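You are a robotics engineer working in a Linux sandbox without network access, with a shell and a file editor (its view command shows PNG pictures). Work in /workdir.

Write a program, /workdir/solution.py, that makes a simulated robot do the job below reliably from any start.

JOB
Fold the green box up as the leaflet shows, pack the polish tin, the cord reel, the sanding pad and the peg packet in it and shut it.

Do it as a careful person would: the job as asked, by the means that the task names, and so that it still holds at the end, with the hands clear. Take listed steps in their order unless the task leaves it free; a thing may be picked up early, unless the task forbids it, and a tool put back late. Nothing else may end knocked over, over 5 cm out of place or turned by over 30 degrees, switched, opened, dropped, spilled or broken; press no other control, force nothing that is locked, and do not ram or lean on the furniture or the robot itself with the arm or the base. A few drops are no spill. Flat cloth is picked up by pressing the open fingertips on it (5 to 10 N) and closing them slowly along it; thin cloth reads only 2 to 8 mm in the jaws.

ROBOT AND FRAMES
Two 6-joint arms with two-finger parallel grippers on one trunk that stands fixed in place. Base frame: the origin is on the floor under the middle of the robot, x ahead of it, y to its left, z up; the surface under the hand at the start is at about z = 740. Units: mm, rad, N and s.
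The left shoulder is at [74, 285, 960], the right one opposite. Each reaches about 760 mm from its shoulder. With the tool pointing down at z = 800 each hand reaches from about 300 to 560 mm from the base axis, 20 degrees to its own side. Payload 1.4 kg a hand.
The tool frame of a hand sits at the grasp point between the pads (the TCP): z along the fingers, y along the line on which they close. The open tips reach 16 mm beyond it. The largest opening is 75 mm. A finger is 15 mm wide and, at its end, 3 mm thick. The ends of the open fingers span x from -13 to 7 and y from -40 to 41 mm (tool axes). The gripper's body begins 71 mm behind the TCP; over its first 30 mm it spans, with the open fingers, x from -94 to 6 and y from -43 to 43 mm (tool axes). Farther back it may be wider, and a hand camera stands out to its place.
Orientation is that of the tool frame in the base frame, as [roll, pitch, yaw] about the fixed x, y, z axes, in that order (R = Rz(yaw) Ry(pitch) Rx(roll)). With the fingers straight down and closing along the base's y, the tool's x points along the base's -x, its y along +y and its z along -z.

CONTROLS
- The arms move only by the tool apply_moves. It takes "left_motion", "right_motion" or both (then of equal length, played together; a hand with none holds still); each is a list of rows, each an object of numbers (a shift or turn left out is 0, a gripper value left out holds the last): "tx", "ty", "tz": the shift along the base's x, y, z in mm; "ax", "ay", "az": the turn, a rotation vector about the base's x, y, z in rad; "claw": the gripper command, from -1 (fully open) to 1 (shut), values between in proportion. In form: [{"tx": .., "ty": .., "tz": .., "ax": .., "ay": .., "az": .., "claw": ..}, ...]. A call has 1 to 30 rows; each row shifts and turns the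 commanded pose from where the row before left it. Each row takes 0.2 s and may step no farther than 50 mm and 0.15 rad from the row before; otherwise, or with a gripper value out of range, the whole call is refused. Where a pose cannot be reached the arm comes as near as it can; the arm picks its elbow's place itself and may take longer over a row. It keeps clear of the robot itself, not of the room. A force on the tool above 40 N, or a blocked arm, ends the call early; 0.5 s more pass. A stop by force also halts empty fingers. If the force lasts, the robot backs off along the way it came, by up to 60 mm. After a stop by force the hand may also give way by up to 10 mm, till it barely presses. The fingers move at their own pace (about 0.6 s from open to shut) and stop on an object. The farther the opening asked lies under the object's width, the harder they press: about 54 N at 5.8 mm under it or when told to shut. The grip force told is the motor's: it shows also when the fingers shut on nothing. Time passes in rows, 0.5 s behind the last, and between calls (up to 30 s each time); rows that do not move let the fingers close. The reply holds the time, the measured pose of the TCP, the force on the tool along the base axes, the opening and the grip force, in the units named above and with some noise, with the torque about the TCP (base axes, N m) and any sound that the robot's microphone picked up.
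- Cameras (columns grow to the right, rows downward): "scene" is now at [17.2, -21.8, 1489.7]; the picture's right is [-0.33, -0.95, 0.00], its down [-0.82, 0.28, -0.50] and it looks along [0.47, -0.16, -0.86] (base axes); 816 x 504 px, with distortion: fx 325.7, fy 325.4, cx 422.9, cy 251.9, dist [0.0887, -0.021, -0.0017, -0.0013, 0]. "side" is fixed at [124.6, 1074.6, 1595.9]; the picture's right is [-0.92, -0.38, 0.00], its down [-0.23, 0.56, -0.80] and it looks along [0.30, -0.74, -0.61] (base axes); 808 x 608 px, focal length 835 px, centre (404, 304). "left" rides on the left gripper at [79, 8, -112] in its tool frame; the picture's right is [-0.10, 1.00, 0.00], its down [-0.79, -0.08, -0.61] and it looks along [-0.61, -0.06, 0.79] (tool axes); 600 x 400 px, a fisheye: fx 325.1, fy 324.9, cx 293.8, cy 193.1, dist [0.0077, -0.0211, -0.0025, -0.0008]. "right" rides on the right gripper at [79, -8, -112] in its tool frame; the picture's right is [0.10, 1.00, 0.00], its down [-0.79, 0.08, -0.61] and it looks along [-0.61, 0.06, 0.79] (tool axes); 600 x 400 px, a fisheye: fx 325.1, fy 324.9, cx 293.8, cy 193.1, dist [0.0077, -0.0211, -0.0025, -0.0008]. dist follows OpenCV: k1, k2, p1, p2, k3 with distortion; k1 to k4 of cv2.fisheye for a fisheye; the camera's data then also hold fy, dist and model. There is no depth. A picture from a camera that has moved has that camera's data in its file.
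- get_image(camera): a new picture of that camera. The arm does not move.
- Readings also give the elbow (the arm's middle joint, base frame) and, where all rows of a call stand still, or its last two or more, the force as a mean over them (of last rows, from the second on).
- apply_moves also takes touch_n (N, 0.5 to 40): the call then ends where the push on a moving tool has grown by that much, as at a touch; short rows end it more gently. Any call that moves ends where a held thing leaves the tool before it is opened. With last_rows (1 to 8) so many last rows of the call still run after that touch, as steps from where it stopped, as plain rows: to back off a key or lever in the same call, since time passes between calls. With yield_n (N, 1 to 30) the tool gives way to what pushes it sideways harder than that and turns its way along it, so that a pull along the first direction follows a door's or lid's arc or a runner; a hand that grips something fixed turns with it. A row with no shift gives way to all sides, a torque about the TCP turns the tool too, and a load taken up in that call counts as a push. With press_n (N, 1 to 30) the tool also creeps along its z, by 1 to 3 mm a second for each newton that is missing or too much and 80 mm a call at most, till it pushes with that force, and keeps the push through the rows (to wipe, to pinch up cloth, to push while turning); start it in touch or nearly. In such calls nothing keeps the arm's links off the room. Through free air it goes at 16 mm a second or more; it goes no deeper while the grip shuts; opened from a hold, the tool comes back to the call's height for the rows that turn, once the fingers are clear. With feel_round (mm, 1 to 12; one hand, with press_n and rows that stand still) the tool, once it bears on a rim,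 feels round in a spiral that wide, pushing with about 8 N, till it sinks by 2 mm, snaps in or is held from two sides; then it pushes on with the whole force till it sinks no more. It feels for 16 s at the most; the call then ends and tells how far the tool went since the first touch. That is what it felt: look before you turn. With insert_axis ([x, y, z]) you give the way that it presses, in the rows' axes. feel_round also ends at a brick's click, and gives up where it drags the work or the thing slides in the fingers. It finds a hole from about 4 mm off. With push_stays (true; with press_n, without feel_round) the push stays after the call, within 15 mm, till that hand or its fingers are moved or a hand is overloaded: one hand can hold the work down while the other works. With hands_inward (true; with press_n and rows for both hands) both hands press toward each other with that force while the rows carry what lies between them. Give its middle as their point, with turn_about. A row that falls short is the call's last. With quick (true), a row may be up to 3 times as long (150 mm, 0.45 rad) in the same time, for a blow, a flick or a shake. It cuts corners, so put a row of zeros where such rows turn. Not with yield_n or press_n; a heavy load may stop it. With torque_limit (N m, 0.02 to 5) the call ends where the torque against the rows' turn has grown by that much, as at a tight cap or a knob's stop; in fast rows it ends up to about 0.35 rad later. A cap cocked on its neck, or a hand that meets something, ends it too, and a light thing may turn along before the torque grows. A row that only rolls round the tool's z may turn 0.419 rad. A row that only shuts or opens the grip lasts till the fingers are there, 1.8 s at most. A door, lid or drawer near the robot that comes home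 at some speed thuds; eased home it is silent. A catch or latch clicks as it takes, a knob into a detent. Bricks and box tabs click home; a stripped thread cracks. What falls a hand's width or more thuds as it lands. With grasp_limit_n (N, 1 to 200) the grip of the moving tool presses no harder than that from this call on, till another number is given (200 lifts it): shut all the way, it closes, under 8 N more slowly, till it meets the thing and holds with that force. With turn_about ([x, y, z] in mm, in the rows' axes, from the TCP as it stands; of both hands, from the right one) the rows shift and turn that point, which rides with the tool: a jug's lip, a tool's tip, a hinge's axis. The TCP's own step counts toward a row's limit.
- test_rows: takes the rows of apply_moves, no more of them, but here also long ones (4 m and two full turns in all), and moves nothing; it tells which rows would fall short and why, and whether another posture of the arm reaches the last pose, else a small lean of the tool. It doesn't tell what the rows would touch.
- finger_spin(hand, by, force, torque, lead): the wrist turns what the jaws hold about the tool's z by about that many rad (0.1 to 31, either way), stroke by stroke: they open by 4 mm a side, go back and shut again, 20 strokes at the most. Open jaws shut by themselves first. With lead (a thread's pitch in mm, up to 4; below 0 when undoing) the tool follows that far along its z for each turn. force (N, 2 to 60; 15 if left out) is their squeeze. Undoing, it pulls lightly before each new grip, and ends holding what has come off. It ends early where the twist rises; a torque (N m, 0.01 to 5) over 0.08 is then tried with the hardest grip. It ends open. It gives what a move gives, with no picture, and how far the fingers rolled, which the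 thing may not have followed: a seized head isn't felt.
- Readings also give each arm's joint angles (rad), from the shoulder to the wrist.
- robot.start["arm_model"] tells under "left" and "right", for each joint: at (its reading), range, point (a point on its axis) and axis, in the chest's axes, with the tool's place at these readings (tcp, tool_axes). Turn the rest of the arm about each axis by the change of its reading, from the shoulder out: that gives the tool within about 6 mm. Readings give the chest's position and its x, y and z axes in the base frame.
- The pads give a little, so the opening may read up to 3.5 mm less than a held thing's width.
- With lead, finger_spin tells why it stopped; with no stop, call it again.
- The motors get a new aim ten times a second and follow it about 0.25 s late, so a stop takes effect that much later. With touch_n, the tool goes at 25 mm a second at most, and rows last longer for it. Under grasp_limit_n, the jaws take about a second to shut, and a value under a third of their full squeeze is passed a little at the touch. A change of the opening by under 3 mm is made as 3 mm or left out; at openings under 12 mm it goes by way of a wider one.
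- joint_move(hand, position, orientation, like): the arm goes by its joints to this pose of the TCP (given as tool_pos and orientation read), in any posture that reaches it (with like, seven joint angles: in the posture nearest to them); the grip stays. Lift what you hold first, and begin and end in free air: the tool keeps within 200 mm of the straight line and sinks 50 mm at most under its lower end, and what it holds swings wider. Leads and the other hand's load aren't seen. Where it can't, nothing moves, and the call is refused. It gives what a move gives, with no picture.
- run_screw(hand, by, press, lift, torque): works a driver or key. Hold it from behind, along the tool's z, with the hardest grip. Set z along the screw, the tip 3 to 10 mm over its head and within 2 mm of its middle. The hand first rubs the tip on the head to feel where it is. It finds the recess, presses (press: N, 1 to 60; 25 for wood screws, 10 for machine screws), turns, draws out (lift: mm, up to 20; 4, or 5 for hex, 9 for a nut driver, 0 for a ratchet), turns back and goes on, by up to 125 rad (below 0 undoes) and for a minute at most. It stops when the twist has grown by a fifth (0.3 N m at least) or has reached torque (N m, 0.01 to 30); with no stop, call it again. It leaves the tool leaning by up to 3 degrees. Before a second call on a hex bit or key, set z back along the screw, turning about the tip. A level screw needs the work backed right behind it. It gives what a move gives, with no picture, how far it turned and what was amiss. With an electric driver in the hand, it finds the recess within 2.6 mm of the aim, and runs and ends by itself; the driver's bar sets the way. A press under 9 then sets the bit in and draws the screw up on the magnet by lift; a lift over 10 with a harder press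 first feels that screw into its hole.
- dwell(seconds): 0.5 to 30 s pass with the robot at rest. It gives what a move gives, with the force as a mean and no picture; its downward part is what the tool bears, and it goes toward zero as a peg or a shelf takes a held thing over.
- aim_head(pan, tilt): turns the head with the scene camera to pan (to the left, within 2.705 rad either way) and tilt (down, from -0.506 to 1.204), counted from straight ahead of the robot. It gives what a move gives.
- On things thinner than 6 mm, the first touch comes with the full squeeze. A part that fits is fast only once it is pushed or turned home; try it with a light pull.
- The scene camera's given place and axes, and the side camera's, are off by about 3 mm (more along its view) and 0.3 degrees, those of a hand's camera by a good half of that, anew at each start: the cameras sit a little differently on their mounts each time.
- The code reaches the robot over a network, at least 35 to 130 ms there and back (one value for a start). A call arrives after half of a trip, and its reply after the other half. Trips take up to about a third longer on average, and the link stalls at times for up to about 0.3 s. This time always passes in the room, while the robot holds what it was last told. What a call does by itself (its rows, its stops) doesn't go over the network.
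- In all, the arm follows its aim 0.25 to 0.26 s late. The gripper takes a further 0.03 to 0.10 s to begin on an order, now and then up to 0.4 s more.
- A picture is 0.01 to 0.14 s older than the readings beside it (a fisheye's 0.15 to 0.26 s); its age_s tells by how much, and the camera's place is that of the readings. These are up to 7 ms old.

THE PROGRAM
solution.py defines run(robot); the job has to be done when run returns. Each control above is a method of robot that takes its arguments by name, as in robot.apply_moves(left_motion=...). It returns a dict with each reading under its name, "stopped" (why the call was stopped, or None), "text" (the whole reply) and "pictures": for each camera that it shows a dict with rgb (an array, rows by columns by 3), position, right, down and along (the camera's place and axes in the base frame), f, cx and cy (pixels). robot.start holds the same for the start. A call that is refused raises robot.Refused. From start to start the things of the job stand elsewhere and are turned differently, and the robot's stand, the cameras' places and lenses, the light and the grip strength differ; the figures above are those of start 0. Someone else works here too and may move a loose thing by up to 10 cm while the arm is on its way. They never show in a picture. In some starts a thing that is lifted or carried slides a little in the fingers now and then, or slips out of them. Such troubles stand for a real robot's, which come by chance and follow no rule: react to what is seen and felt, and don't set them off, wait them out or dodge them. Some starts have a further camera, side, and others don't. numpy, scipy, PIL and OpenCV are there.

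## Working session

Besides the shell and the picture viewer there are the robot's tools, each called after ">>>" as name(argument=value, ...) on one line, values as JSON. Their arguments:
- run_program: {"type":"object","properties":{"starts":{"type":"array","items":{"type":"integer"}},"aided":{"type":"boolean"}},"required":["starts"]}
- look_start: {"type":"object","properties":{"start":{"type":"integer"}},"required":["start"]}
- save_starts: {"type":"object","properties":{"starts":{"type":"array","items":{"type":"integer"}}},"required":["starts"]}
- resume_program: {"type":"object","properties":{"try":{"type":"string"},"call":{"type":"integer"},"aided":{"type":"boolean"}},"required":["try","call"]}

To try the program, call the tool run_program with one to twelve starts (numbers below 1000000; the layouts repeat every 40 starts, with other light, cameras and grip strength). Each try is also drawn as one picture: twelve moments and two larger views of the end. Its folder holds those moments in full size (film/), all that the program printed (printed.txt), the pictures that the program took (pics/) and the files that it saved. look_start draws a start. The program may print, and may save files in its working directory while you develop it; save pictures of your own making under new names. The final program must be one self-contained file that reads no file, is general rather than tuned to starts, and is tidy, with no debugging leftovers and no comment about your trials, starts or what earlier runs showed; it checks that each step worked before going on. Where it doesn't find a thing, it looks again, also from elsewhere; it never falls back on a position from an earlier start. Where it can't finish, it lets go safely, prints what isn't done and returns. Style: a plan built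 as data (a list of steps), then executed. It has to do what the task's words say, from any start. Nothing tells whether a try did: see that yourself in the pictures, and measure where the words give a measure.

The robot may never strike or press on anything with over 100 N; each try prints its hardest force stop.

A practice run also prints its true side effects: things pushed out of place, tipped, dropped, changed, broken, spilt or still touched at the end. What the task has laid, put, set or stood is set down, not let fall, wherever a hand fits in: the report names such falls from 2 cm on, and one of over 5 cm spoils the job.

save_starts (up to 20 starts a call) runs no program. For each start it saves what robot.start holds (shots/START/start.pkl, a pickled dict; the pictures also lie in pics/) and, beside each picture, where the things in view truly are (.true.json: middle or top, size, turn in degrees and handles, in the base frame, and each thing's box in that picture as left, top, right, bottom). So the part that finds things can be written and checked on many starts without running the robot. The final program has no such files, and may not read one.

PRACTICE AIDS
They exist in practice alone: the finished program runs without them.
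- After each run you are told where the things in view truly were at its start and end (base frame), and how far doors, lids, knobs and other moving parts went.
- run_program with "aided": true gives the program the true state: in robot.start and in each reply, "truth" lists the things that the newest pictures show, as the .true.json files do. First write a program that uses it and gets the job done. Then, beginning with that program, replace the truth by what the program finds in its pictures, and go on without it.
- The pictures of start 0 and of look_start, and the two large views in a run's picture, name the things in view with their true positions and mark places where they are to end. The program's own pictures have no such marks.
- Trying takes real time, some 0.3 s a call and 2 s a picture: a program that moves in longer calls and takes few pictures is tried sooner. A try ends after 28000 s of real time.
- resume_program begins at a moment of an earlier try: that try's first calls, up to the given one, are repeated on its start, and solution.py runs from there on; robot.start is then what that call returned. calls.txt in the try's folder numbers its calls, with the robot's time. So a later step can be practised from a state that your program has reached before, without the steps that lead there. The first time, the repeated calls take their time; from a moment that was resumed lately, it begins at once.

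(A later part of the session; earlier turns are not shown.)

```bash
cd /workdir; cat src/p3.py src/p4.py
```

```text
# ---------------------------------------------------------------- the robot

class Key:
    """A place in some frame for a point of the hand, with the hand's turn, its opening and its push."""

    def __init__(self, frame, p, R, opening=None, push=(0, 0, 0), tip=TIP, rows=1, grip=False):
        self.p, self.R, self.push = at(frame, p), frame[:3, :3] @ R, frame[:3, :3] @ push
        self.opening, self.tip, self.rows, self.grip = opening, vec(*tip), rows, grip

    @property
    def pose(self):
        return pose(self.R, self.p - self.R @ self.tip)

    def but(self, shift=0, **changes):
        key = copy.copy(self)
        vars(key).update(changes, p=self.p + shift)
        return key

    def back(self, length):
        """The key drawn back along the fingers, with no push."""
        return self.but(-length * self.R[:, 2], push=np.zeros(3), rows=1)

    def over(self, height, **changes):
        """The same key at a height above the bench, with no push."""
        return self.but(vec(0, 0, TABLE + height - self.p[2]), **{'push': np.zeros(3), 'rows': 1, **changes})


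class Stopped(Trouble):
    """The robot has ended a move early."""


class Rig:
    """The robot, with what is known of its errors, of the bench and of the things on it."""

    def __init__(self, robot):
        self.robot, self.reading = robot, dict(robot.start)
        self.arms = {hand: Arm(hand, inv(self.read(hand)) @ camera_pose(robot.start['pictures'][hand])) for hand in HANDS}
        self.command = {hand: self.read(hand) for hand in HANDS}
        self.jaws = {hand: self.opening(hand) for hand in HANDS}
        self.last = {hand: Key(self.read(hand), (0, 0, 0), np.eye(3), tip=(0, 0, 0)) for hand in HANDS}
        self.head_error, self.sightings, self.placements, self.colours = np.zeros(6), [], [], {}
        self.box, self.bench, self.things, self.packed, self.sounds = Box(x=400, y=100), None, {}, set(), []

    def call(self, control, **arguments):
        reply = getattr(self.robot, control)(**arguments)
        self.reading.update(reply)
        self.sounds += re.findall(r'click', reply['text'])
        return reply

    def wait(self, seconds):
        self.call('dwell', seconds=seconds)

    def read(self, hand):
        return pose(Rotation.from_euler('xyz', self.reading[hand + '_orientation']).as_matrix(), self.reading[hand + '_tool_pos'])

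    def opening(self, hand):
        return self.reading[hand + '_opening']

    def tool(self, hand):
        return self.arms[hand].tool(backward(hand, self.read(hand)))

    def miss(self, hand, key):
        """How far the hand's point is short of the key."""
        return key.p - at(self.tool(hand), key.tip)

    # ------------------------------------------------------------ moving

    def aim(self, hand, key):
        """The joint angles to ask for: the soft joints give the push when they are held back from them."""
        q = self.arms[hand].joints(key.pose)
        T, points, axes = forward(hand, q)
        return np.clip(q + np.cross(axes, at(T, key.tip) - points) @ key.push / 1000 / STIFFNESS, LOW, HIGH)

    def path(self, hand, start, key, count):
        """Poses from start to the key: the tool turns as the joints would take it, and goes round the trunk on long ways."""
        q0, q1, poses = backward(hand, start), self.aim(hand, key), [start]
        a, b = start[:3, 3], forward(hand, q1)[0][:3, 3]
        for t in np.linspace(0, 1, count + 1)[1:]:
            p = a + t * (b - a)
            if norm(b - a) > 200:
                p[:2] *= max(1, min(380, norm(a[:2]) + t * (norm(b[:2]) - norm(a[:2]))) / norm(p[:2]))
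            T = pose(forward(hand, q0 + t * (q1 - q0))[0][:3, :3], p)
            poses.append(forward(hand, np.clip(backward(hand, T), LOW, HIGH))[0])
        return poses[-1], np.array([apart(b, a) / (1, 1, 1, 200, 200, 200) for a, b in zip(poses, poses[1:])])

    def rows(self, keys, step):
        """The rows that take each hand to its key, all in the same time."""
        count = max(key.rows for key in keys.values())
        while True:
            paths = {hand: self.path(hand, self.command[hand], key, count) for hand, key in keys.items()}
            size = max(max(norm(s[:3]) / step, norm(s[3:]) / 0.12) for _, steps in paths.values() for s in steps)
            if size <= 1:
                break
            count = int(np.ceil(count * size))
        rows = {}
        for hand, key in keys.items():
            self.command[hand], steps = paths[hand]
            rows[hand] = [dict(zip(('tx', 'ty', 'tz', 'ax', 'ay', 'az'), s.tolist())) for s in steps]
            if key.grip or key.opening is not None:
                openings = np.zeros(count) if key.grip else np.linspace(self.jaws[hand], key.opening, count + 1)[1:]
                for row, opening in zip(rows[hand], openings):
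                    row['claw'] = float(np.clip(1 - opening / 37.5, -1, 1))
                self.jaws[hand] = openings[-1]
            self.last[hand] = key
        return rows

    def go(self, hand, *keys, **options):
        self.together([{hand: key} for key in keys], **options)

    def together(self, stages, step=20, retries=2, **options):
        """Take the hands through the stages, each a key for every hand that moves; after a stop, go on from there."""
        hands = list(stages[0])
        for hand in hands:
            if self.last[hand].grip:
                self.jaws[hand] = self.opening(hand)
        parts = [self.rows(stage, step) for stage in stages]
        stage_of = [i for i, part in enumerate(parts) for _ in part[hands[0]]]
        rows = {hand + '_motion': [row for part in parts for row in part[hand]] for hand in hands}
        for first in range(0, len(stage_of), 30):
            reply = self.call('apply_moves', **{name: r[first:first + 30] for name, r in rows.items()}, **options)
            short = re.search(r'out of reach.*', reply['text'])
            if reply['stopped'] or short:
                row = re.search(r'row (\d+)', reply['stopped'] or short.group())
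                stage = stage_of[min(first + (int(row.group(1)) - 1 if row else 0), len(stage_of) - 1)]
                return self.go_on(stages[stage:], reply['stopped'], step, retries, options)

    def go_on(self, stages, stop, step, retries, options):
        """After a stop, try the rest again; a place that is just out of reach is passed over."""
        short = max(norm(self.miss(hand, key)) for hand, key in stages[0].items())
        self.sync(*(HANDS if stop else stages[0]))
        for hand in HANDS:
            if hand in stages[0]:
                self.jaws[hand], self.last[hand] = self.opening(hand), self.here(hand, stages[0][hand])
            elif stop and self.last[hand].push.any():
                self.go(hand, self.last[hand], retries=0)
        if stop and not retries:
            raise Stopped(stop)
        if not stop and short > 12:
            raise Trouble('a place is out of reach')
        if stop or stages[1:]:
            self.together(stages if stop else stages[1:], step, retries - bool(stop), **options)

    def here(self, hand, key):
        """The key, moved to where the hand has got to."""
        return key.but(-self.miss(hand, key), R=self.tool(hand)[:3, :3], push=np.zeros(3), opening=None, rows=4)

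    def sync(self, *hands):
        """In free air: count further moves from where the hands have got to, which takes out their sag."""
        for hand in hands:
            self.command[hand] = self.read(hand)

    def hover(self, hand, key, height, **changes):
        self.go(hand, key.over(height, **changes), step=40)
        self.sync(hand)

    def lift(self, hand, height=110):
        """Ease the push off and go straight up."""
        key = self.last[hand].but(push=np.zeros(3), opening=None, grip=False, rows=3)
        if key.p[2] < TABLE + height:
            self.go(hand, key.but(vec(0, 0, 4)), key.over(height), step=25)

    def park(self, *hands):
        for hand in hands:
            self.lift(hand)
            key = Key(BENCH, (280, 1.4 * SHOULDER[hand][1], 170), lean(0, 10), 75)
            if norm(key.p - self.last[hand].p) > 1:
                self.go(hand, key, step=45)

    def servo(self, hand, keys, bias=0, passes=2, mask=1, limit=25, gain=0.9, **options):
        """Go through the keys, shifted by a bias that grows by what the hand falls short of the last."""
        for _ in range(passes):
            self.go(hand, *[key.but(bias) for key in keys], **options)
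            keys, miss = keys[-1:], self.miss(hand, keys[-1])
            miss = mask @ miss if np.ndim(mask) else miss
            bias = np.clip(bias + gain * miss, -limit, limit)
            if norm(miss) < 2:
                break
        return bias

    def fits(self, hand, key, margin=6):
        """Whether the arm reaches the key and keeps off the big things on the bench there."""
        q = self.arms[hand].joints(key.pose)
        if room(q) < margin:
            return False
        balls = self.arms[hand].balls(q, 75)
        return (self.bench.clearance(balls) > balls[:, 3] - 0.35 * (balls[:, 2] - TABLE)).all()

    def allowed(self, hand, *keys):
        """Whether the robot itself finds nothing in the way of these keys."""
        start, rows = self.command[hand], []
        for key in keys:
            start, steps = self.path(hand, start, key, 2)
            rows += [dict(zip(('tx', 'ty', 'tz', 'ax', 'ay', 'az'), s.tolist())) for s in steps]
        return 'short by' not in self.call('test_rows', **{hand + '_motion': rows})['text']

    # ------------------------------------------------------------ looking

    def camera(self, name, given):
        """Where a camera truly is, from the place that the robot gives for it."""
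        if name == 'scene':
            return nudged(given, self.head_error)
        return self.arms[name].camera(backward(name, given @ inv(self.arms[name].mount)))

    def look(self, name):
        picture = self.call('get_image', camera=name)['pictures'][name]
        balls = [arm.balls(backward(hand, self.read(hand)), self.opening(hand))[:-3 if hand == name else None]
                 for hand, arm in self.arms.items()]
        return View(picture, self.camera(name, camera_pose(picture)), np.concatenate(balls))

    def sight(self, name, view, rough=False):
        """Note where a camera was in relation to the box, for the calibration."""
        view.T = self.camera(name, camera_pose(view.picture))
        T, information, share = fit_camera(view, self.box, rough)
        if share < 0.6:
            return False
        weights = inv(np.linalg.cholesky(0.5 * inv(information) + 0.09 * np.eye(6)))
        self.sightings.append((name, camera_pose(view.picture), len(self.placements) - 1, T, weights))
        self.colours.setdefault(name, []).extend(bench_colours(view, self.box)[::10])
        return True

    def adjust(self):
        """Fit the arms' and the head's errors, and the box's places, to all the sightings."""
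        def residuals(x):
            self.arms[LEFT].error, self.arms[RIGHT].error, self.head_error = x[:15], x[15:30], x[30:36]
            moves = [box.frame @ flat(*d) @ inv(box.frame) for box, d in zip(self.placements, x[36:].reshape(-1, 3))]
            return np.concatenate([weights @ apart(self.camera(name, given), moves[i] @ T)
                                   for name, given, i, T, weights in self.sightings])
        x = np.r_[self.arms[LEFT].error, self.arms[RIGHT].error, self.head_error, np.zeros(3 * len(self.placements))]
        spread = np.r_[Arm.SPREAD, Arm.SPREAD, [4] * 3, [1.3] * 3, [8, 8, 2] * len(self.placements)]
        for scale in (20, 2):
            x, _ = settle(residuals, x, spread, scale)
        residuals(x)
        box = self.placements[-1]
        (px, py, _), yaw = at(box.frame, (*x[-3:-1], 0)), box['yaw'] + x[-1]
        return box.but({'x': px, 'y': py, 'yaw': yaw})

    def colour(self, name):
        return np.median(self.colours[name], 0)

    def track(self, *hands, scans=()):
        """Bring the box up to date: its place and its folds; scans name folds to be sought anew, and between which angles."""
        views = [self.look(name) for name in ('scene', *hands)]
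        box, share = self.follow(views, self.box)
        if share < 0.5:
            yaws = self.box['yaw'] + np.arange(-60, 61, 6)
            box, share = max((box, share), self.follow(views, search_box(views[0], self.box, yaws)[1]), key=lambda fit: fit[1])
        for name, low, high in scans:
            box = box.but({name: scan_fold(views, box, name, np.arange(low, high + 1, 2.5))})
        if scans:
            box, share = self.follow(views, box)
        if share < 0.35:
            raise Trouble('the box is not seen')
        self.box = box
        return views

    @staticmethod
    def follow(views, box):
        spread = {'x': 10, 'y': 10, 'yaw': 4, **{name: 3 for name in NAMES if box[name]}}
        box, _, share = fit_box(views, box, spread)
        return box, share

    def expect(self, folds):
        self.box = self.box.but(folds)

    def spot(self, name, camera, view, x, y):
        """Look for a thing on the bench within x and y; gives its place, or None."""
        top = Map(view, x, y, THINGS[name][2], 2)
        signs = (2 * likeness(name, top, self.colour(camera), self.box) - 1) * top.shown
        free = (top.points[..., 0] > self.bench.edge(top.points[..., 1]) - 20) & (self.bench.clearance(top.points) > -10)
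        score, *place = search_thing(name, top, np.where(free, signs, np.minimum(signs, 0)))
        return vec(*place) if score > 0.5 else None


# ---------------------------------------------------------------- getting ready

def survey(rig):
    """Find the blank, the bench's edge and what else stands there."""
    rig.park(*HANDS)
    for pan, tilt in ((0, 1.0), (0.4, 0.9), (-0.4, 0.9)):
        rig.call('aim_head', pan=pan, tilt=tilt)
        view = rig.look('scene')
        fits = [rig.follow([view], search_box(view, rig.box, np.arange(start, start + 180, 6))[1]) for start in (-90, 90)]
        box, share = max(fits, key=lambda fit: fit[1])
        if share > 0.6:
            rig.box, rig.colours['scene'] = box.but({'yaw': wrap(box['yaw'])}), list(bench_colours(view, box))
            rig.bench = Bench(view, rig.colour('scene'), box)
            return
    raise Trouble('the blank is not found')


def viewpoints(rig, hand, count):
    """Postures, as unlike each other as can be, in which a hand's camera has a good view of the blank."""
    arm, chance, found = rig.arms[hand], np.random.default_rng(len(rig.sightings)), []
    for u, v, far, toward, tilt, spin in chance.uniform((-60, -120, 170, -180, 0, -110), (60, 260, 340, 180, 40, 110), (2500, 6)):
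        R = lean(toward, tilt, spin)
        along = R @ arm.mount[:3, 2]
        key = Key(np.eye(4), at(rig.box.frame, (u, v, 0)) - far * along + R @ (TIP - arm.mount[:3, 3]), R, 75)
        wrist = at(key.pose, (-44, 0, -166))
        if along[2] < -0.6 and 70 < key.p[2] - TABLE < 150 and min(key.p[0], wrist[0]) > 250 and \
< truncated lines 302-354 >
...oute(rig, x):
    """Places by which the box can be slid to its work place, clear of what stands there and safely on the bench."""
    box, middle = rig.box, vec(0, 60, 0)
    X, Y = np.meshgrid(np.arange(200, 661, 15.), np.arange(-100, 501, 15.), indexing='ij')
    grid = np.stack([X, Y, 0 * X], -1)
    rim = box.but({'x': 0, 'y': 0, 'yaw': 0}).place(RIM_PANEL, RIM_POINT)[::8] - middle
    ends = at(box.frame, middle), at(flat(x, WORK_Y), middle)
    options = []
    for turn in (-wrap(box['yaw']), -wrap(box['yaw']) + 360 * np.sign(wrap(box['yaw']))):
        count = int(max(abs(turn) / 10, norm((ends[1] - ends[0])[:2]) / 25)) + 1
        cost, totals = norm((grid - ends[0])[..., :2], axis=-1) ** 2, []
        for t in np.linspace(0, 1, count + 1)[1:]:
            points = grid[:, :, None] + rim @ rz(box['yaw'] + t * turn).T
            faults = (25 - rig.bench.clearance(points).min(-1), rig.bench.edge(Y) + 85 - X, 130 - points[..., 0].min(-1))
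            totals.append(cost)
            cost = minimum_filter(cost, 5) + sum(np.maximum(fault, 0) ** 2 for fault in faults) + 30 + \
                norm((grid - ends[0] - t * (ends[1] - ends[0]))[..., :2], axis=-1) ** 2 / 100
        spots = [ends[1]]
        for total in totals[:0:-1]:
            near = np.abs(grid - spots[-1])[..., :2].max(-1) < 38
            spots.append(grid[near][total[near].argmin()])
        yaws = box['yaw'] + turn * np.linspace(0, 1, count + 1)[1:]
        frames = [BENCH @ flat(*spot[:2], yaw) @ flat(*-middle[:2]) for spot, yaw in zip(spots[::-1], yaws)]
        options.append((cost[norm((grid - ends[1])[..., :2], axis=-1) < 12].min(), [box.frame] + frames))
    return min(options, key=lambda option: option[0])[1]


def presses(rig, hand, frames):
    """Ways for a hand to press on the box: for each, its keys along the route as far as it can follow."""
    ways = []
    for (u, v), spin, tilt in product(PRESS_POINTS, range(0, 360, 30), (0, 25)):
        keys = []
        for frame in frames:
            key = Key(frame, (u, v, 2 * HALF), lean(spin, tilt, spin), 40, tip=(-3 + tilt / 3, 0, 16))
            if key.p[0] < max(rig.bench.edge(key.p[1]) + 40, 260 + 2 * tilt) or not rig.fits(hand, key, 10):
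                break
            keys.append(key)
        if len(keys) > 1:
            ways.append(keys)
    return ways


def gap(rig, left, right):
    a, b = (rig.arms[hand].balls(rig.arms[hand].joints(key.pose), 40) for hand, key in zip(HANDS, (left, right)))
    return (norm(a[:, None, :3] - b[:, :3], axis=-1) - a[:, None, 3] - b[:, 3]).min()


def choose_stroke(rig, frames):
    """Two hands steer the box best; one will do where the other does not reach."""
    ways = {hand: presses(rig, hand, frames) for hand in HANDS}

    def ease(hand, keys):
        return min(room(rig.arms[hand].joints(key.pose)) for key in (keys[0], keys[-1])) / 100 - (1 + keys[0].R[2, 2]) * 2

    for hand in HANDS:
        ways[hand] = [(len(keys) + ease(hand, keys), keys) for keys in ways[hand]]
    choices = [(0.5 * score, {hand: keys}) for hand in HANDS for score, keys in ways[hand]]
    for (a, left), (b, right) in product(*ways.values()):
        if norm(left[0].p - right[0].p) > 200:
            choices.append((min(a, b) + 0.1 * max(a, b), {LEFT: left, RIGHT: right}))
    for _, choice in sorted(choices, key=lambda choice: -choice[0]):
        stages = [dict(zip(choice, keys)) for keys in zip(*choice.values())]
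        if len(choice) == 1 or all(gap(rig, *stage.values()) > 15 for stage in (stages[0], stages[len(stages) // 2], stages[-1])):
            return stages
    raise Trouble('the box is out of reach')


def slide(rig, stages, force):
    """Press the fingertips on something and draw it along the keys, and further by what they will slip."""
    def beyond(hand):
        steps = np.diff([stage[hand].p for stage in stages], axis=0)
        way = steps[-2:].sum(0)
        return stages[-1][hand].but(way / (norm(way) + 2) * min(7 + 0.15 * norm(steps, axis=1).sum(), 25))

    down, stages = vec(0, 0, -force), stages + [{hand: beyond(hand) for hand in stages[0]}]

    def pushing(stage, toward):
        ways = {hand: toward[hand].p - key.p for hand, key in stage.items()}
        return {hand: key.but(push=down + 0.5 * force * ways[hand] / (norm(ways[hand]) + 3), rows=2)
                for hand, key in stage.items()}

    for hand, key in stages[0].items():
        rig.hover(hand, key, key.p[2] - TABLE + 75)
    rig.together([{hand: key.but(vec(0, 0, 6)) for hand, key in stages[0].items()}, pushing(stages[0], stages[0])])
    pulled = [pushing(*pair) for pair in zip(stages, stages[1:])]
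    last = {hand: key.but(push=pulled[-1][hand].push) for hand, key in stages[-1].items()}
    rig.together(pulled + [last], step=12)
    for _ in range(3):
        misses = {hand: rig.miss(hand, key) * (1, 1, 0) for hand, key in stages[-1].items()}
        if max(map(norm, misses.values())) < 4:
            break
        last = {hand: key.but(misses[hand] * min(1, 15 / norm(misses[hand])), rows=3) for hand, key in last.items()}
        rig.together([last])
    rig.together([{hand: key.but(push=down, rows=3) for hand, key in stages[-1].items()}])
    for hand in stages[0]:
        rig.lift(hand)


def facing(hand, tilt):
    """The turn of a hand that reaches in from its own side."""
    return lean(INWARD[hand], tilt, INWARD[hand])


def side_key(frame, hand, su, v, opening, angle=90, push=0, **more):
    """A key for the fingers astride a standing side, near its crease."""
    point = (su * (86.5 + 8 * cos(angle)), v, HALF + 8 * sin(angle))
    return Key(frame, point, ry(su * (90 - angle)) @ facing(hand, 30), opening, (0, 0, -push), HEEL, **more)


def take_side(rig, hand, su, v):
    def key(opening, **more):
        return side_key(rig.box.frame, hand, su, v, opening, **more)

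    rig.hover(hand, key(58), 100)
    rig.go(hand, key(58), key(16, rows=4), key(3, rows=5, grip=True), grasp_limit_n=200)
    if not 1 < rig.opening(hand) < 5:
        raise Trouble('the side is not in the fingers')


def tow(rig, frame):
    """Take the box by a standing side and bring it to another place."""
    def ease(way):
        return min(room(rig.arms[way[0]].joints(side_key(T, *way, 3).over(z).pose)) for T in (rig.box.frame, frame) for z in (9, 100))

    way = max(((hand, su, np.sign(SHOULDER[hand][1]) * 20) for hand in HANDS for su in SIDE if rig.box[SIDE[su]] > 45), key=ease)
    hand = way[0]
    rig.park(*[other for other in HANDS if other != hand])
    take_side(rig, *way)
    bias = rig.servo(hand, [side_key(frame, *way, 3, rows=5, grip=True)], mask=np.diag([1, 1, 0]), step=12)
    rig.go(hand, *[key.but(bias) for key in (side_key(frame, *way, 50, rows=5), side_key(frame, *way, 50).over(100))])
    return frame


def drag(rig, x):
    """Slide the flat blank along its route, as far as one stroke goes."""
    frames = route(rig, x)
    stages = choose_stroke(rig, frames)
    rig.park(*[hand for hand in HANDS if hand not in stages[0]])
    slide(rig, stages, 6)
    return frames[len(stages) - 1]


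def place_box(rig, overhang=0):
    """Bring the box to where both hands can work on it."""
    x, lying = work_x(rig, overhang), max(rig.box[side] for side in SIDE.values()) < 45
    for _ in range(10):
        if -8 < rig.box['x'] - x < 14 + 14 * lying and abs(rig.box['y'] - WORK_Y) < 20 + 8 * lying and abs(wrap(rig.box['yaw'])) < 7:
            return
        end = drag(rig, x + 6) if lying else tow(rig, BENCH @ flat(x, WORK_Y))
        rig.expect({'x': end[0, 3], 'y': end[1, 3], 'yaw': np.degrees(np.arctan2(end[1, 0], end[0, 0]))})
        rig.park(*HANDS)
        rig.track()
    raise Trouble('the box will not go to its place')


# ---------------------------------------------------------------- moving the things

GRASP = (0, 0, 13)


def find_things(rig):
    """Bring the places of the things that are not packed up to date; missing ones are looked for by the hand's camera too."""
    rig.park(*HANDS)
    view = rig.look('scene')
    places = {name: rig.spot(name, 'scene', view, (140, 840), (-600, 500)) for name in THINGS if name not in rig.packed}
    for x, y in product((300, 480), (-420, -220, -20)):
        missing = [name for name, place in places.items() if place is None]
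        key = Key(BENCH, (x, y, 140), lean(0, 10 if x < 400 else 25), 75)
        if missing and rig.fits(RIGHT, key):
            rig.go(RIGHT, key, key.but(rows=2), step=40)
            view = rig.look(RIGHT)
            places.update({name: rig.spot(name, RIGHT, view, (x - 120, x + 360), (y - 220, y + 220)) for name in missing})
    rig.things = {name: place for name, place in places.items() if place is not None}


def outline_gap(points, name, place):
    """How near some points come to a thing."""
    hull = footprint(name, *place)[:, :2].astype(np.float32)
    return -max(cv2.pointPolygonTest(hull, (float(x), float(y)), True) for x, y, *_ in points)


def fingers_free(rig, name, key):
    """Whether the open fingers come down clear of the other things and of the box."""
    points = at(key.pose, [(x, side * (key.opening / 2 + y), 8) for x in (-22, -5, 10) for side in (-1, 1) for y in (0, 8)])
    above = points + (0, 0, 300)
    return np.isinf(rig.box.hit(above.mean(0), points)).all() and \
        all(outline_gap(points, other, place) > 5 for other, place in rig.things.items() if other != name)


def find_grasp(rig, name, goals, tilts):
    """Keys to take a thing where it stands and to set it down at the first goal (a frame) that can be served."""
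    x, y, yaw = rig.things[name]
    spins = sorted(range(-120, 121, 20) if is_round(name) else wrap(yaw, 180) + vec(-180, 0, 180), key=abs)
    for tilt, opening, spin in product(tilts, (75, THINGS[name][1] + 16), spins):
        take = Key(BENCH, (x, y, 8), lean(spin, tilt, spin), opening, tip=GRASP)
        if rig.fits(RIGHT, take) and rig.fits(RIGHT, take.over(85)) and fingers_free(rig, name, take):
            leaves = (Key(goal, (0, 0, 8), lean(0, tilt), tip=GRASP) for goal in goals)
            leave = next((key for key in leaves if rig.fits(RIGHT, key) and rig.fits(RIGHT, key.over(85))), None)
            if leave and rig.allowed(RIGHT, take.over(85), take.but(vec(-12, 0, 0)), take.over(85), leave.over(85), leave):
                return take, leave
    return None


def close_in(rig, name, goals, tilts):
    """Bring the open hand down over a thing, following it with the hand's camera; gives the grasp, if there is one."""
    grasp, height = find_grasp(rig, name, goals, tilts), 75
    for _ in range(6):
        if not grasp:
            return None
        (take, leave), (x, y, yaw) = grasp, rig.things[name]
        rig.hover(RIGHT, take, height)
        place = rig.spot(name, RIGHT, rig.look(RIGHT), (x - 130, x + 130), (y - 130, y + 130))
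        if place is None:
            break
        shift, turn = vec(*place[:2] - (x, y), 0), 0 if is_round(name) else wrap(place[2] - yaw, 180)
        rig.things[name] = vec(*place[:2], yaw + turn)
        if norm(shift) > 15 or abs(turn) > 18:
            rig.lift(RIGHT, 75)
            grasp, height = find_grasp(rig, name, goals, tilts), 75
        elif height > 42:
            grasp, height = (take.but(shift, R=rz(turn) @ take.R), leave), 42
        else:
            return take.but(shift), leave
    raise Trouble(f'the {name} is not where it was')


def carry(rig, name, grasp, height):
    """Take the thing that lies under the hand and set it down."""
    (take, leave), width = grasp, THINGS[name][1]
    rig.servo(RIGHT, [take.but(rows=3)])
    rig.go(RIGHT, rig.last[RIGHT].but(grip=True, rows=6), grasp_limit_n=15)
    if not width - 8 < rig.opening(RIGHT) < width + 4:
        raise Trouble(f'the {name} is not in the fingers')
    leave = leave.but(grip=True)
    rig.go(RIGHT, take.over(height, grip=True), leave.over(height), retries=0)
    rig.sync(RIGHT)
    rig.go(RIGHT, leave.but(vec(0, 0, 10)), leave.but(push=vec(0, 0, -1.5), rows=3), retries=0)
    rig.go(RIGHT, leave.but(grip=False, opening=rig.opening(RIGHT) + 11, rows=4), leave.over(110, grip=False))


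def draw_nearer(rig, name):
    """Slide a thing that is too far to grasp toward the arm, by a fingertip on its top."""
    x, y, _ = rig.things[name]
    start = vec(x, y, THINGS[name][2])
    toward = np.degrees(np.arctan2(y - SHOULDER[RIGHT][1], x - SHOULDER[RIGHT][0]))
    for tilt, length, turn in product((35, 45, 55), (130, 90, 50), (0, 25, -25, 50, -50, 75, -75)):
        points = start - np.linspace(0, length, 5)[:, None] * (cos(toward + turn), sin(toward + turn), 0)
        keys = [Key(BENCH, point, lean(toward, tilt, toward - 90 * np.sign(toward)), 0) for point in points]
        free = all(outline_gap(points[1:], other, place) > 50 for other, place in rig.things.items() if other != name)
        if free and box_gap(points[1:], [rig.box.frame]) > 45 and all(rig.fits(RIGHT, key) for key in keys + [keys[0].over(95)]):
            return slide(rig, [{RIGHT: key} for key in keys], 7)
    raise Trouble(f'the {name} is out of reach')


def box_gap(points, frames):
    """How near some points come to the flat blank at any of these places."""
    rim = np.concatenate([at(frame, RIM_POINT[::4]) for frame in frames])
    return norm(np.asarray(points)[:, None, :2] - rim[:, :2], axis=-1).min()


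def in_the_way(rig, points, frames):
    """Whether some points lie where the box is to pass, or where the hands work round it."""
    x, y = np.asarray(points).T[:2]
    return box_gap(points, frames) < 30 or \
        ((x > work_x(rig) - 175) & (x < work_x(rig, 156) + 185) & (y > WORK_Y - 310)).any()


def set_aside(rig, name, frames):
    """Move a thing to a free spot out of the way, where it can be taken well."""
    x, y, _ = rig.things[name]
    spots = [(sx, sy) for sx in range(340, 620, 15) for sy in range(-470, -300, 15)
             if sx > rig.bench.edge(sy) + 55 and rig.bench.clearance((sx, sy)) > 75
             and all(outline_gap([(sx, sy)], other, place) > 58 for other, place in rig.things.items() if other != name)
             and not in_the_way(rig, footprint(name, sx, sy, 0), frames)]
    spots.sort(key=lambda spot: np.hypot(spot[0] - x, 0.5 * (spot[1] - y)) + abs(spot[0] - 440))
    grasp = close_in(rig, name, [BENCH @ flat(*spot) for spot in spots], (10, 22, 0, -15, 33))
    if grasp:
        carry(rig, name, grasp, 45)
    else:
        draw_nearer(rig, name)


def clear_way(rig):
    """Set the things aside that lie where the box is to be worked on."""
    frames = route(rig, work_x(rig, 156))
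    for _ in range(10):
        find_things(rig)
        names = [name for name, place in rig.things.items() if in_the_way(rig, footprint(name, *place), frames)]
        if not names:
            return
        set_aside(rig, min(names, key=lambda name: norm(rig.things[name][:2] - SHOULDER[RIGHT][:2])), frames)
    raise Trouble('the things are still in the way')
```

```bash
cd /workdir; sed -n 1,88p src/p4.py; cat src/p9.py; cat src/dev.py
```

```text
# ---------------------------------------------------------------- getting ready

def survey(rig):
    """Find the blank, the bench's edge and what else stands there."""
    rig.park(*HANDS)
    for pan, tilt in ((0, 1.0), (0.4, 0.9), (-0.4, 0.9)):
        rig.call('aim_head', pan=pan, tilt=tilt)
        view = rig.look('scene')
        fits = [rig.follow([view], search_box(view, rig.box, np.arange(start, start + 180, 6))[1]) for start in (-90, 90)]
        box, share = max(fits, key=lambda fit: fit[1])
        if share > 0.6:
            rig.box, rig.colours['scene'] = box.but({'yaw': wrap(box['yaw'])}), list(bench_colours(view, box))
            rig.bench = Bench(view, rig.colour('scene'), box)
            return
    raise Trouble('the blank is not found')


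def viewpoints(rig, hand, count):
    """Postures, as unlike each other as can be, in which a hand's camera has a good view of the blank."""
    arm, chance, found = rig.arms[hand], np.random.default_rng(len(rig.sightings)), []
    for u, v, far, toward, tilt, spin in chance.uniform((-60, -120, 170, -180, 0, -110), (60, 260, 340, 180, 40, 110), (2500, 6)):
        R = lean(toward, tilt, spin)
        along = R @ arm.mount[:3, 2]
        key = Key(np.eye(4), at(rig.box.frame, (u, v, 0)) - far * along + R @ (TIP - arm.mount[:3, 3]), R, 75)
        wrist = at(key.pose, (-44, 0, -166))
        if along[2] < -0.6 and 70 < key.p[2] - TABLE < 150 and min(key.p[0], wrist[0]) > 250 and \
                wrist[1] * np.sign(SHOULDER[hand][1]) > -130 and rig.fits(hand, key, 12):
            found.append((arm.joints(key.pose), key))
    chosen = found[:1]
    while len(chosen) < min(count, len(found)):
        chosen.append(max(found, key=lambda view: min(norm(view[0] - q) for q, _ in chosen)))
    return [key for _, key in sorted(chosen, key=lambda view: view[0][5])]


def calibrate(rig, count):
    """Learn the errors of the arms and the head by looking at the flat blank, whose shape is known."""
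    rig.park(*HANDS)
    rig.track()
    known, views = len(rig.sightings), [('scene', rig.look('scene'))]
    rig.placements.append(rig.box)
    rig.sight(*views[0])
    for hand in HANDS:
        for key in viewpoints(rig, hand, count):
            if rig.allowed(hand, key):
                rig.go(hand, key, key.but(rows=2), step=40)
                views.append((hand, rig.look(hand)))
                rough = sum(sighting[0] == hand for sighting in rig.sightings) < 4
                if rig.sight(*views[-1], rough) and rough:
                    rig.adjust()
        rig.park(hand)
    for _ in range(2):
        rig.box = rig.placements[-1] = rig.adjust()
        del rig.sightings[known:]
        for view in views:
            rig.sight(*view)
    box = rig.adjust()
    rig.track()
    if norm(apart(rig.box.frame, box.frame)) > 6:
        del rig.sightings[known:]
        raise Trouble('the blank has moved')
    if min(sum(sighting[0] == hand for sighting in rig.sightings) for hand in HANDS) < count * 0.6:
        raise Trouble('too few views of the blank')


# ---------------------------------------------------------------- moving the box

WORK_Y = 10
INWARD = {LEFT: -90, RIGHT: 90}
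HEEL = (5, 0, 16)
PRESS_POINTS = ((0, -165), (0, -50), (0, 50), (0, 170), (0, 265))


def work_x(rig, overhang=0):
    """Where the box is best worked on; further in if the fingers need the bench so far before its middle."""
    edge = rig.bench.edge(WORK_Y)
    return max(np.clip(edge + 160, 368, 385), edge + 97, edge + overhang)


def route(rig, x):
    """Places by which the box can be slid to its work place, clear of what stands there and safely on the bench."""
    box, middle = rig.box, vec(0, 60, 0)
    X, Y = np.meshgrid(np.arange(200, 661, 15.), np.arange(-100, 501, 15.), indexing='ij')
    grid = np.stack([X, Y, 0 * X], -1)
    rim = box.but({'x': 0, 'y': 0, 'yaw': 0}).place(RIM_PANEL, RIM_POINT)[::8] - middle
    ends = at(box.frame, middle), at(flat(x, WORK_Y), middle)
    options = []


# ---------------------------------------------------------------- the plan

PLAN = [
    ('find the blank', survey),
    ('calibrate roughly', calibrate, 5),
    ('clear the way', clear_way),
    ('slide the blank to its place', place_box, 156),
    ('calibrate', calibrate, 10),
    ('raise the near side', raise_side, NEAR),
    ('raise the far side', raise_side, FAR),
    ('set the far side upright', set_side, FAR),
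    ('set the near side upright', set_side, NEAR),
    ('fold the far back ear in', fold_ear, FAR, 1),
    ('fold the near back ear in', fold_ear, NEAR, 1),
    ('fold the far front ear in', fold_ear, FAR, -1),
    ('fold the near front ear in', fold_ear, NEAR, -1),
    ('raise the front wall', raise_front),
    ('roll the inner wall over and lock it', lock_front),
    ('raise the near wing', raise_lid_flap, WING[NEAR]),
    ('raise the far wing', raise_lid_flap, WING[FAR]),
    ('raise the tuck', raise_lid_flap, 'tuck'),
    ('set the far wing upright', set_wing, FAR),
    ('set the near wing upright', set_wing, NEAR),
    *[(f'pack the {name}', pack, name) for name in PLACES],
    ('shut the lid', shut_lid),
    ('take the hands away', lambda rig: rig.park(*HANDS)),
]
TRIES = 5


def let_go(rig):
    """Set down or open whatever the hands hold, gently, and take them away."""
    for hand in HANDS:
        key = rig.here(hand, rig.last[hand])
        with suppress(Trouble):
            if key.grip and rig.opening(hand) > 25:
                rig.go(hand, key.over(8), touch_n=6, retries=0)
                key = rig.here(hand, key)
        with suppress(Trouble):
            key = key.but(grip=False, opening=min(rig.opening(hand) + 14 * key.grip, 75))
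            rig.go(hand, key, key.back(max(0, TABLE + 75 - key.p[2])))
    for hand in HANDS * 2:
        with suppress(Trouble):
            rig.park(hand)


def attempt(rig, step, *arguments):
    """Carry out a step; after a trouble, free the hands, look and try again. Gives the trouble that stays, if any."""
    trouble = None
    for _ in range(TRIES):
        try:
            if trouble:
                let_go(rig)
                if rig.bench:
                    rig.track()
            return step(rig, *arguments)
        except (Trouble, rig.robot.Refused) as error:
            trouble = error
    return trouble


def run(robot):
    rig = Rig(robot)
    for number, (title, *step) in enumerate(PLAN):
        trouble = attempt(rig, *step)
        if trouble:
            attempt(rig, let_go)
            print(f'Stopped: {trouble}. Not done:', '; '.join(title for title, *_ in PLAN[number:]))
            return
    print('The box is folded, packed and shut.')


# ================================================================ DEV ONLY
import pickle, base64, zlib, time, traceback
np.set_printoptions(precision=1, suppress=True, linewidth=220, formatter={'float': lambda x: f'{x:.1f}', 'int': str})
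D = dict(n=0, truth={}, t0=time.time())
KNOWN = ('time:', 'left_', 'right_', 'chest', 'head pan', 'left joints allow', 'right joints allow', 'taken', 'stops so far')
OLD = {'near': 'left', 'far': 'right'}
def P(*a):
    with open('out.txt', 'a') as f: print(f"[{D['n']}]", *a, file=f)
def tname(n):
    if n == 'tuck': return 'lid flap'
    w = n.split(); return ' '.join([OLD.get(w[0], w[0])] + w[1:]).replace('wing', 'lid wing')
def short(n): return {'front wall': 'FW', 'back wall': 'BW', 'inner wall': 'IW', 'wall top': 'WT'}.get(n) or (''.join(w[0] for w in n.split()) if ' ' in n else n[:3])
def true_box():
    t = D['truth']; b = t.get('green box')
    if not b: return None
    return Box(x=b['centre'][0], y=b['centre'][1], yaw=b['yaw'], **{n: t[tname(n)]['now'] for n in NAMES[1:] if 'now' in t.get(tname(n), {})})
def tstr(rig):
    t = true_box()
    if not t: return ' '.join(f"{short(n)}={rig.box[n]:.0f}" for n in ['x', 'y', 'yaw'] + NAMES if rig.box[n])
    b = rig.box
    return f"at {t['x']:.0f},{t['y']:.0f},{t['yaw']:.0f} err {b['x']-t['x']:.1f},{b['y']-t['y']:.1f},{wrap(b['yaw']-t['yaw']):.1f} " + ' '.join(
        f"{short(n)}={t[n]:.0f}" + (f"({b[n]-t[n]:+.0f})" if abs(b[n] - t[n]) > 4 else '') for n in NAMES[1:] if changed(n, t[n]) or abs(b[n] - t[n]) > 4)
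def changed(n, v, k='shown'):
    s = D.setdefault(k, {})
    if abs(s.get(n, 0) - v) > 2.5: s[n] = v; return True
_call = Rig.call
def call(self, control, **k):
    D['n'] += 1; r = _call(self, control, **k)
    for t in r.get('truth') or []: D['truth'][t['name'].replace('green box ', '')] = t
    for l in r['text'].split('\n'):
        if l and not any(l.startswith(x) for x in KNOWN) and (control != 'test_rows' or DEV.get('tests')): P('  TEXT', l.replace('; the commanded pose is now the measured one', '').replace(', approached as far as the arm can', '')[:150])
    if control == 'apply_moves':
        with open('moves.txt', 'a') as f:
            for h in HANDS:
                if h + '_motion' in k or self.last[h].push.any():
                    key, R = self.last[h], self.box.frame[:3, :3]
                    if h + '_motion' not in k and not DEV.get('holder'): continue
                    tool = R.T @ self.arms[h].tool(backward(h, self.read(h)))[:3, :3] @ key.R.T @ R
                    lag = np.degrees(backward(h, self.command[h]) - backward(h, self.read(h)))
                    print(f"[{D['n']}]", h[0].upper() if h + '_motion' in k else h[0], len(k.get(h + '_motion', ())), 'at', at(inv(self.box.frame), key.p).round().astype(int), 'miss', self.miss(h, key) @ R, 'ang', np.degrees(unrot(tool)), 'push', (key.push @ R).round().astype(int),
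                          'F', (np.array(r[h + '_wrist_force']) @ R).round().astype(int), 'lag', int(np.abs(lag[3:]).max()), round(norm((self.command[h] - self.read(h))[:3, 3])), 'o', self.opening(h), 'STOP' if r['stopped'] else '', file=f)
        if D.get('step') and any(w in D['step'] for w in DEV.get('peek', ())):
            D['n'] += 1; p = _call(self, 'get_image', camera=DEV.get('cam', 'scene'))
            for t in p.get('truth') or []: D['truth'][t['name'].replace('green box ', '')] = t
            t = true_box()
            with open('moves.txt', 'a') as f: f.seek(f.tell() - 1); f.truncate(); print(' |', f"{t['x']:.0f},{t['y']:.0f},{t['yaw']:.0f}", *[f"{short(n)}={t[n]:.0f}" for n in NAMES[1:] if changed(n, t[n], 'peeked')], file=f)
    return r
Rig.call = call
_together = Rig.together
def together(self, stages, *a, **k):
    if DEV.get('split') and any(w in D['step'] for w in DEV.get('peek', ())):
        for stage in stages: _together(self, [stage], *a, **k)
    else: _together(self, stages, *a, **k)
Rig.together = together
_look = Rig.look
def look(self, name):
    v = _look(self, name)
    if DEV.get('save'):
        pic = dict(v.picture); pic['rgb'] = None
        pickle.dump(dict(picture=pic, T=v.T, balls=np.array([(*at(v.T, c), r) for c, r in v.balls]), box=dict(self.box), true=dict(true_box() or {}), truth={k: D['truth'].get(k) for k in THINGS},
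                         colour=self.colour(name) if name in self.colours else None, step=D.get('step')), open(f"v{D['n']:04d}_{name}.pkl", 'wb'))
    return v
Rig.look = look
_track = Rig.track
def track(self, *a, **k):
    try: r = _track(self, *a, **k)
    except Trouble:
        P('  LOST', tstr(self))
        if not DEV.get('cheat'): raise
        r = None; self.box = true_box()
    P('  track', ''.join(x[0] for x in a), tstr(self), f"sh={D.get('share', 0):.2f}"); t = true_box()
    if DEV.get('cheat') and t:
        if np.hypot(t['x'] - self.box['x'], t['y'] - self.box['y']) > 9: self.box = self.box.but({n: t[n] for n in ('x', 'y', 'yaw')}); P('  CHEAT place')
        self.box = self.box.but({n: t[n] if abs(t[n]) > 3 else 0 for n in NAMES[1:] if abs(t[n] - self.box[n]) > 5})
    return r
_follow = Rig.follow
def follow(*a, **k):
    r = _follow(*a, **k); D['share'] = r[1]; return r
Rig.follow = staticmethod(follow)
Rig.track = track
_spot = Rig.spot
def spot(self, name, camera, *a):
    r = _spot(self, name, camera, *a); t = D['truth'].get(name)
    if r is None: P('  spot', name, camera, 'NONE')
    elif t:
        e = r - (*t['centre'][:2], t['yaw']); e[2] = 0 if is_round(name) else wrap(e[2], 180)
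        if camera != 'scene' or np.abs(e).max() > 6: P('  spot', name, camera, r, 'err', e)
    return r
Rig.spot = spot
def traced(f):
    def g(rig, *a, **k):
        P(' ', f.__name__, *[round(x) if isinstance(x, float) else x for x in a if isinstance(x, (str, int, float))])
        try: return f(rig, *a, **k)
        except Trouble as e: raise
    return g
def state(rig): return {k: v for k, v in vars(rig).items() if k not in ('robot', 'reading')}
class U(pickle.Unpickler):
    def find_class(self, m, n): return globals()[n] if n in ('Arm', 'Box', 'Key', 'Bench') else super().find_class(m, n)
def plain(o):
    if isinstance(o, Box): return ('@Box', dict(o))
    if isinstance(o, (Arm, Key, Bench)): return ('@' + type(o).__name__, plain(vars(o)))
    if isinstance(o, dict): return {k: plain(v) for k, v in o.items()}
    if isinstance(o, list): return [plain(v) for v in o]
    return o
def unplain(o):
    if isinstance(o, tuple) and len(o) == 2 and isinstance(o[0], str) and o[0].startswith('@'):
        if o[0] == '@Box': return Box(o[1])
        x = object.__new__(globals()[o[0][1:]]); vars(x).update(unplain(o[1])); return x
    if isinstance(o, dict): return {k: unplain(v) for k, v in o.items()}
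    if isinstance(o, list): return [unplain(v) for v in o]
    return o
def run(robot):
    if 'STATES' in globals():
        st = min((pickle.loads(zlib.decompress(base64.b64decode(x))) for x in STATES), key=lambda st: abs(st['reading']['time'] - robot.start['time'])); D.update(st['D']); D['t0'] = time.time()
        rig = object.__new__(Rig); vars(rig).update(unplain(st['rig'])); rig.robot = robot; rig.reading = {**st['reading'], **robot.start}; first = st['number']
    else:
        rig = Rig(robot); first = 0
    globals()['TRIES'] = DEV.get('tries', 1)
    for n in DEV.get('trace', ()): globals()[n] = traced(globals()[n])
    for number, (title, step, *a) in enumerate(PLAN):
        if number < first: continue
        open(f's{number:02d}_{D["n"]}.txt', 'wb').write(base64.b64encode(zlib.compress(pickle.dumps(dict(D=D, rig=plain(state(rig)), number=number,
             reading={k: v for k, v in rig.reading.items() if k not in ('pictures', 'truth')})))))
        if number > DEV.get('last', 99) or number >= first + DEV.get('only', 99): break
        P(f"=== {number} {title} t={rig.reading['time']:.0f} real={time.time()-D['t0']:.0f}"); D['step'] = title
        def logged(rig, *a):
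            try: return step(rig, *a)
            except (Trouble, robot.Refused) as e: P('  TROUBLE', str(e)[:70]); raise
        try: trouble = attempt(rig, logged, *a)
        except Exception: P('CRASH', traceback.format_exc()[-900:]); return
        if step is calibrate:
            P('  cal', len(rig.sightings), *[rig.arms[h].error for h in HANDS], rig.head_error)
        if step is survey: P('  edge', rig.bench.line, tstr(rig))
        if trouble: P('FAILED', title, trouble); return
    P('END', f"t={rig.reading['time']:.0f} real={time.time()-D['t0']:.0f}")
```

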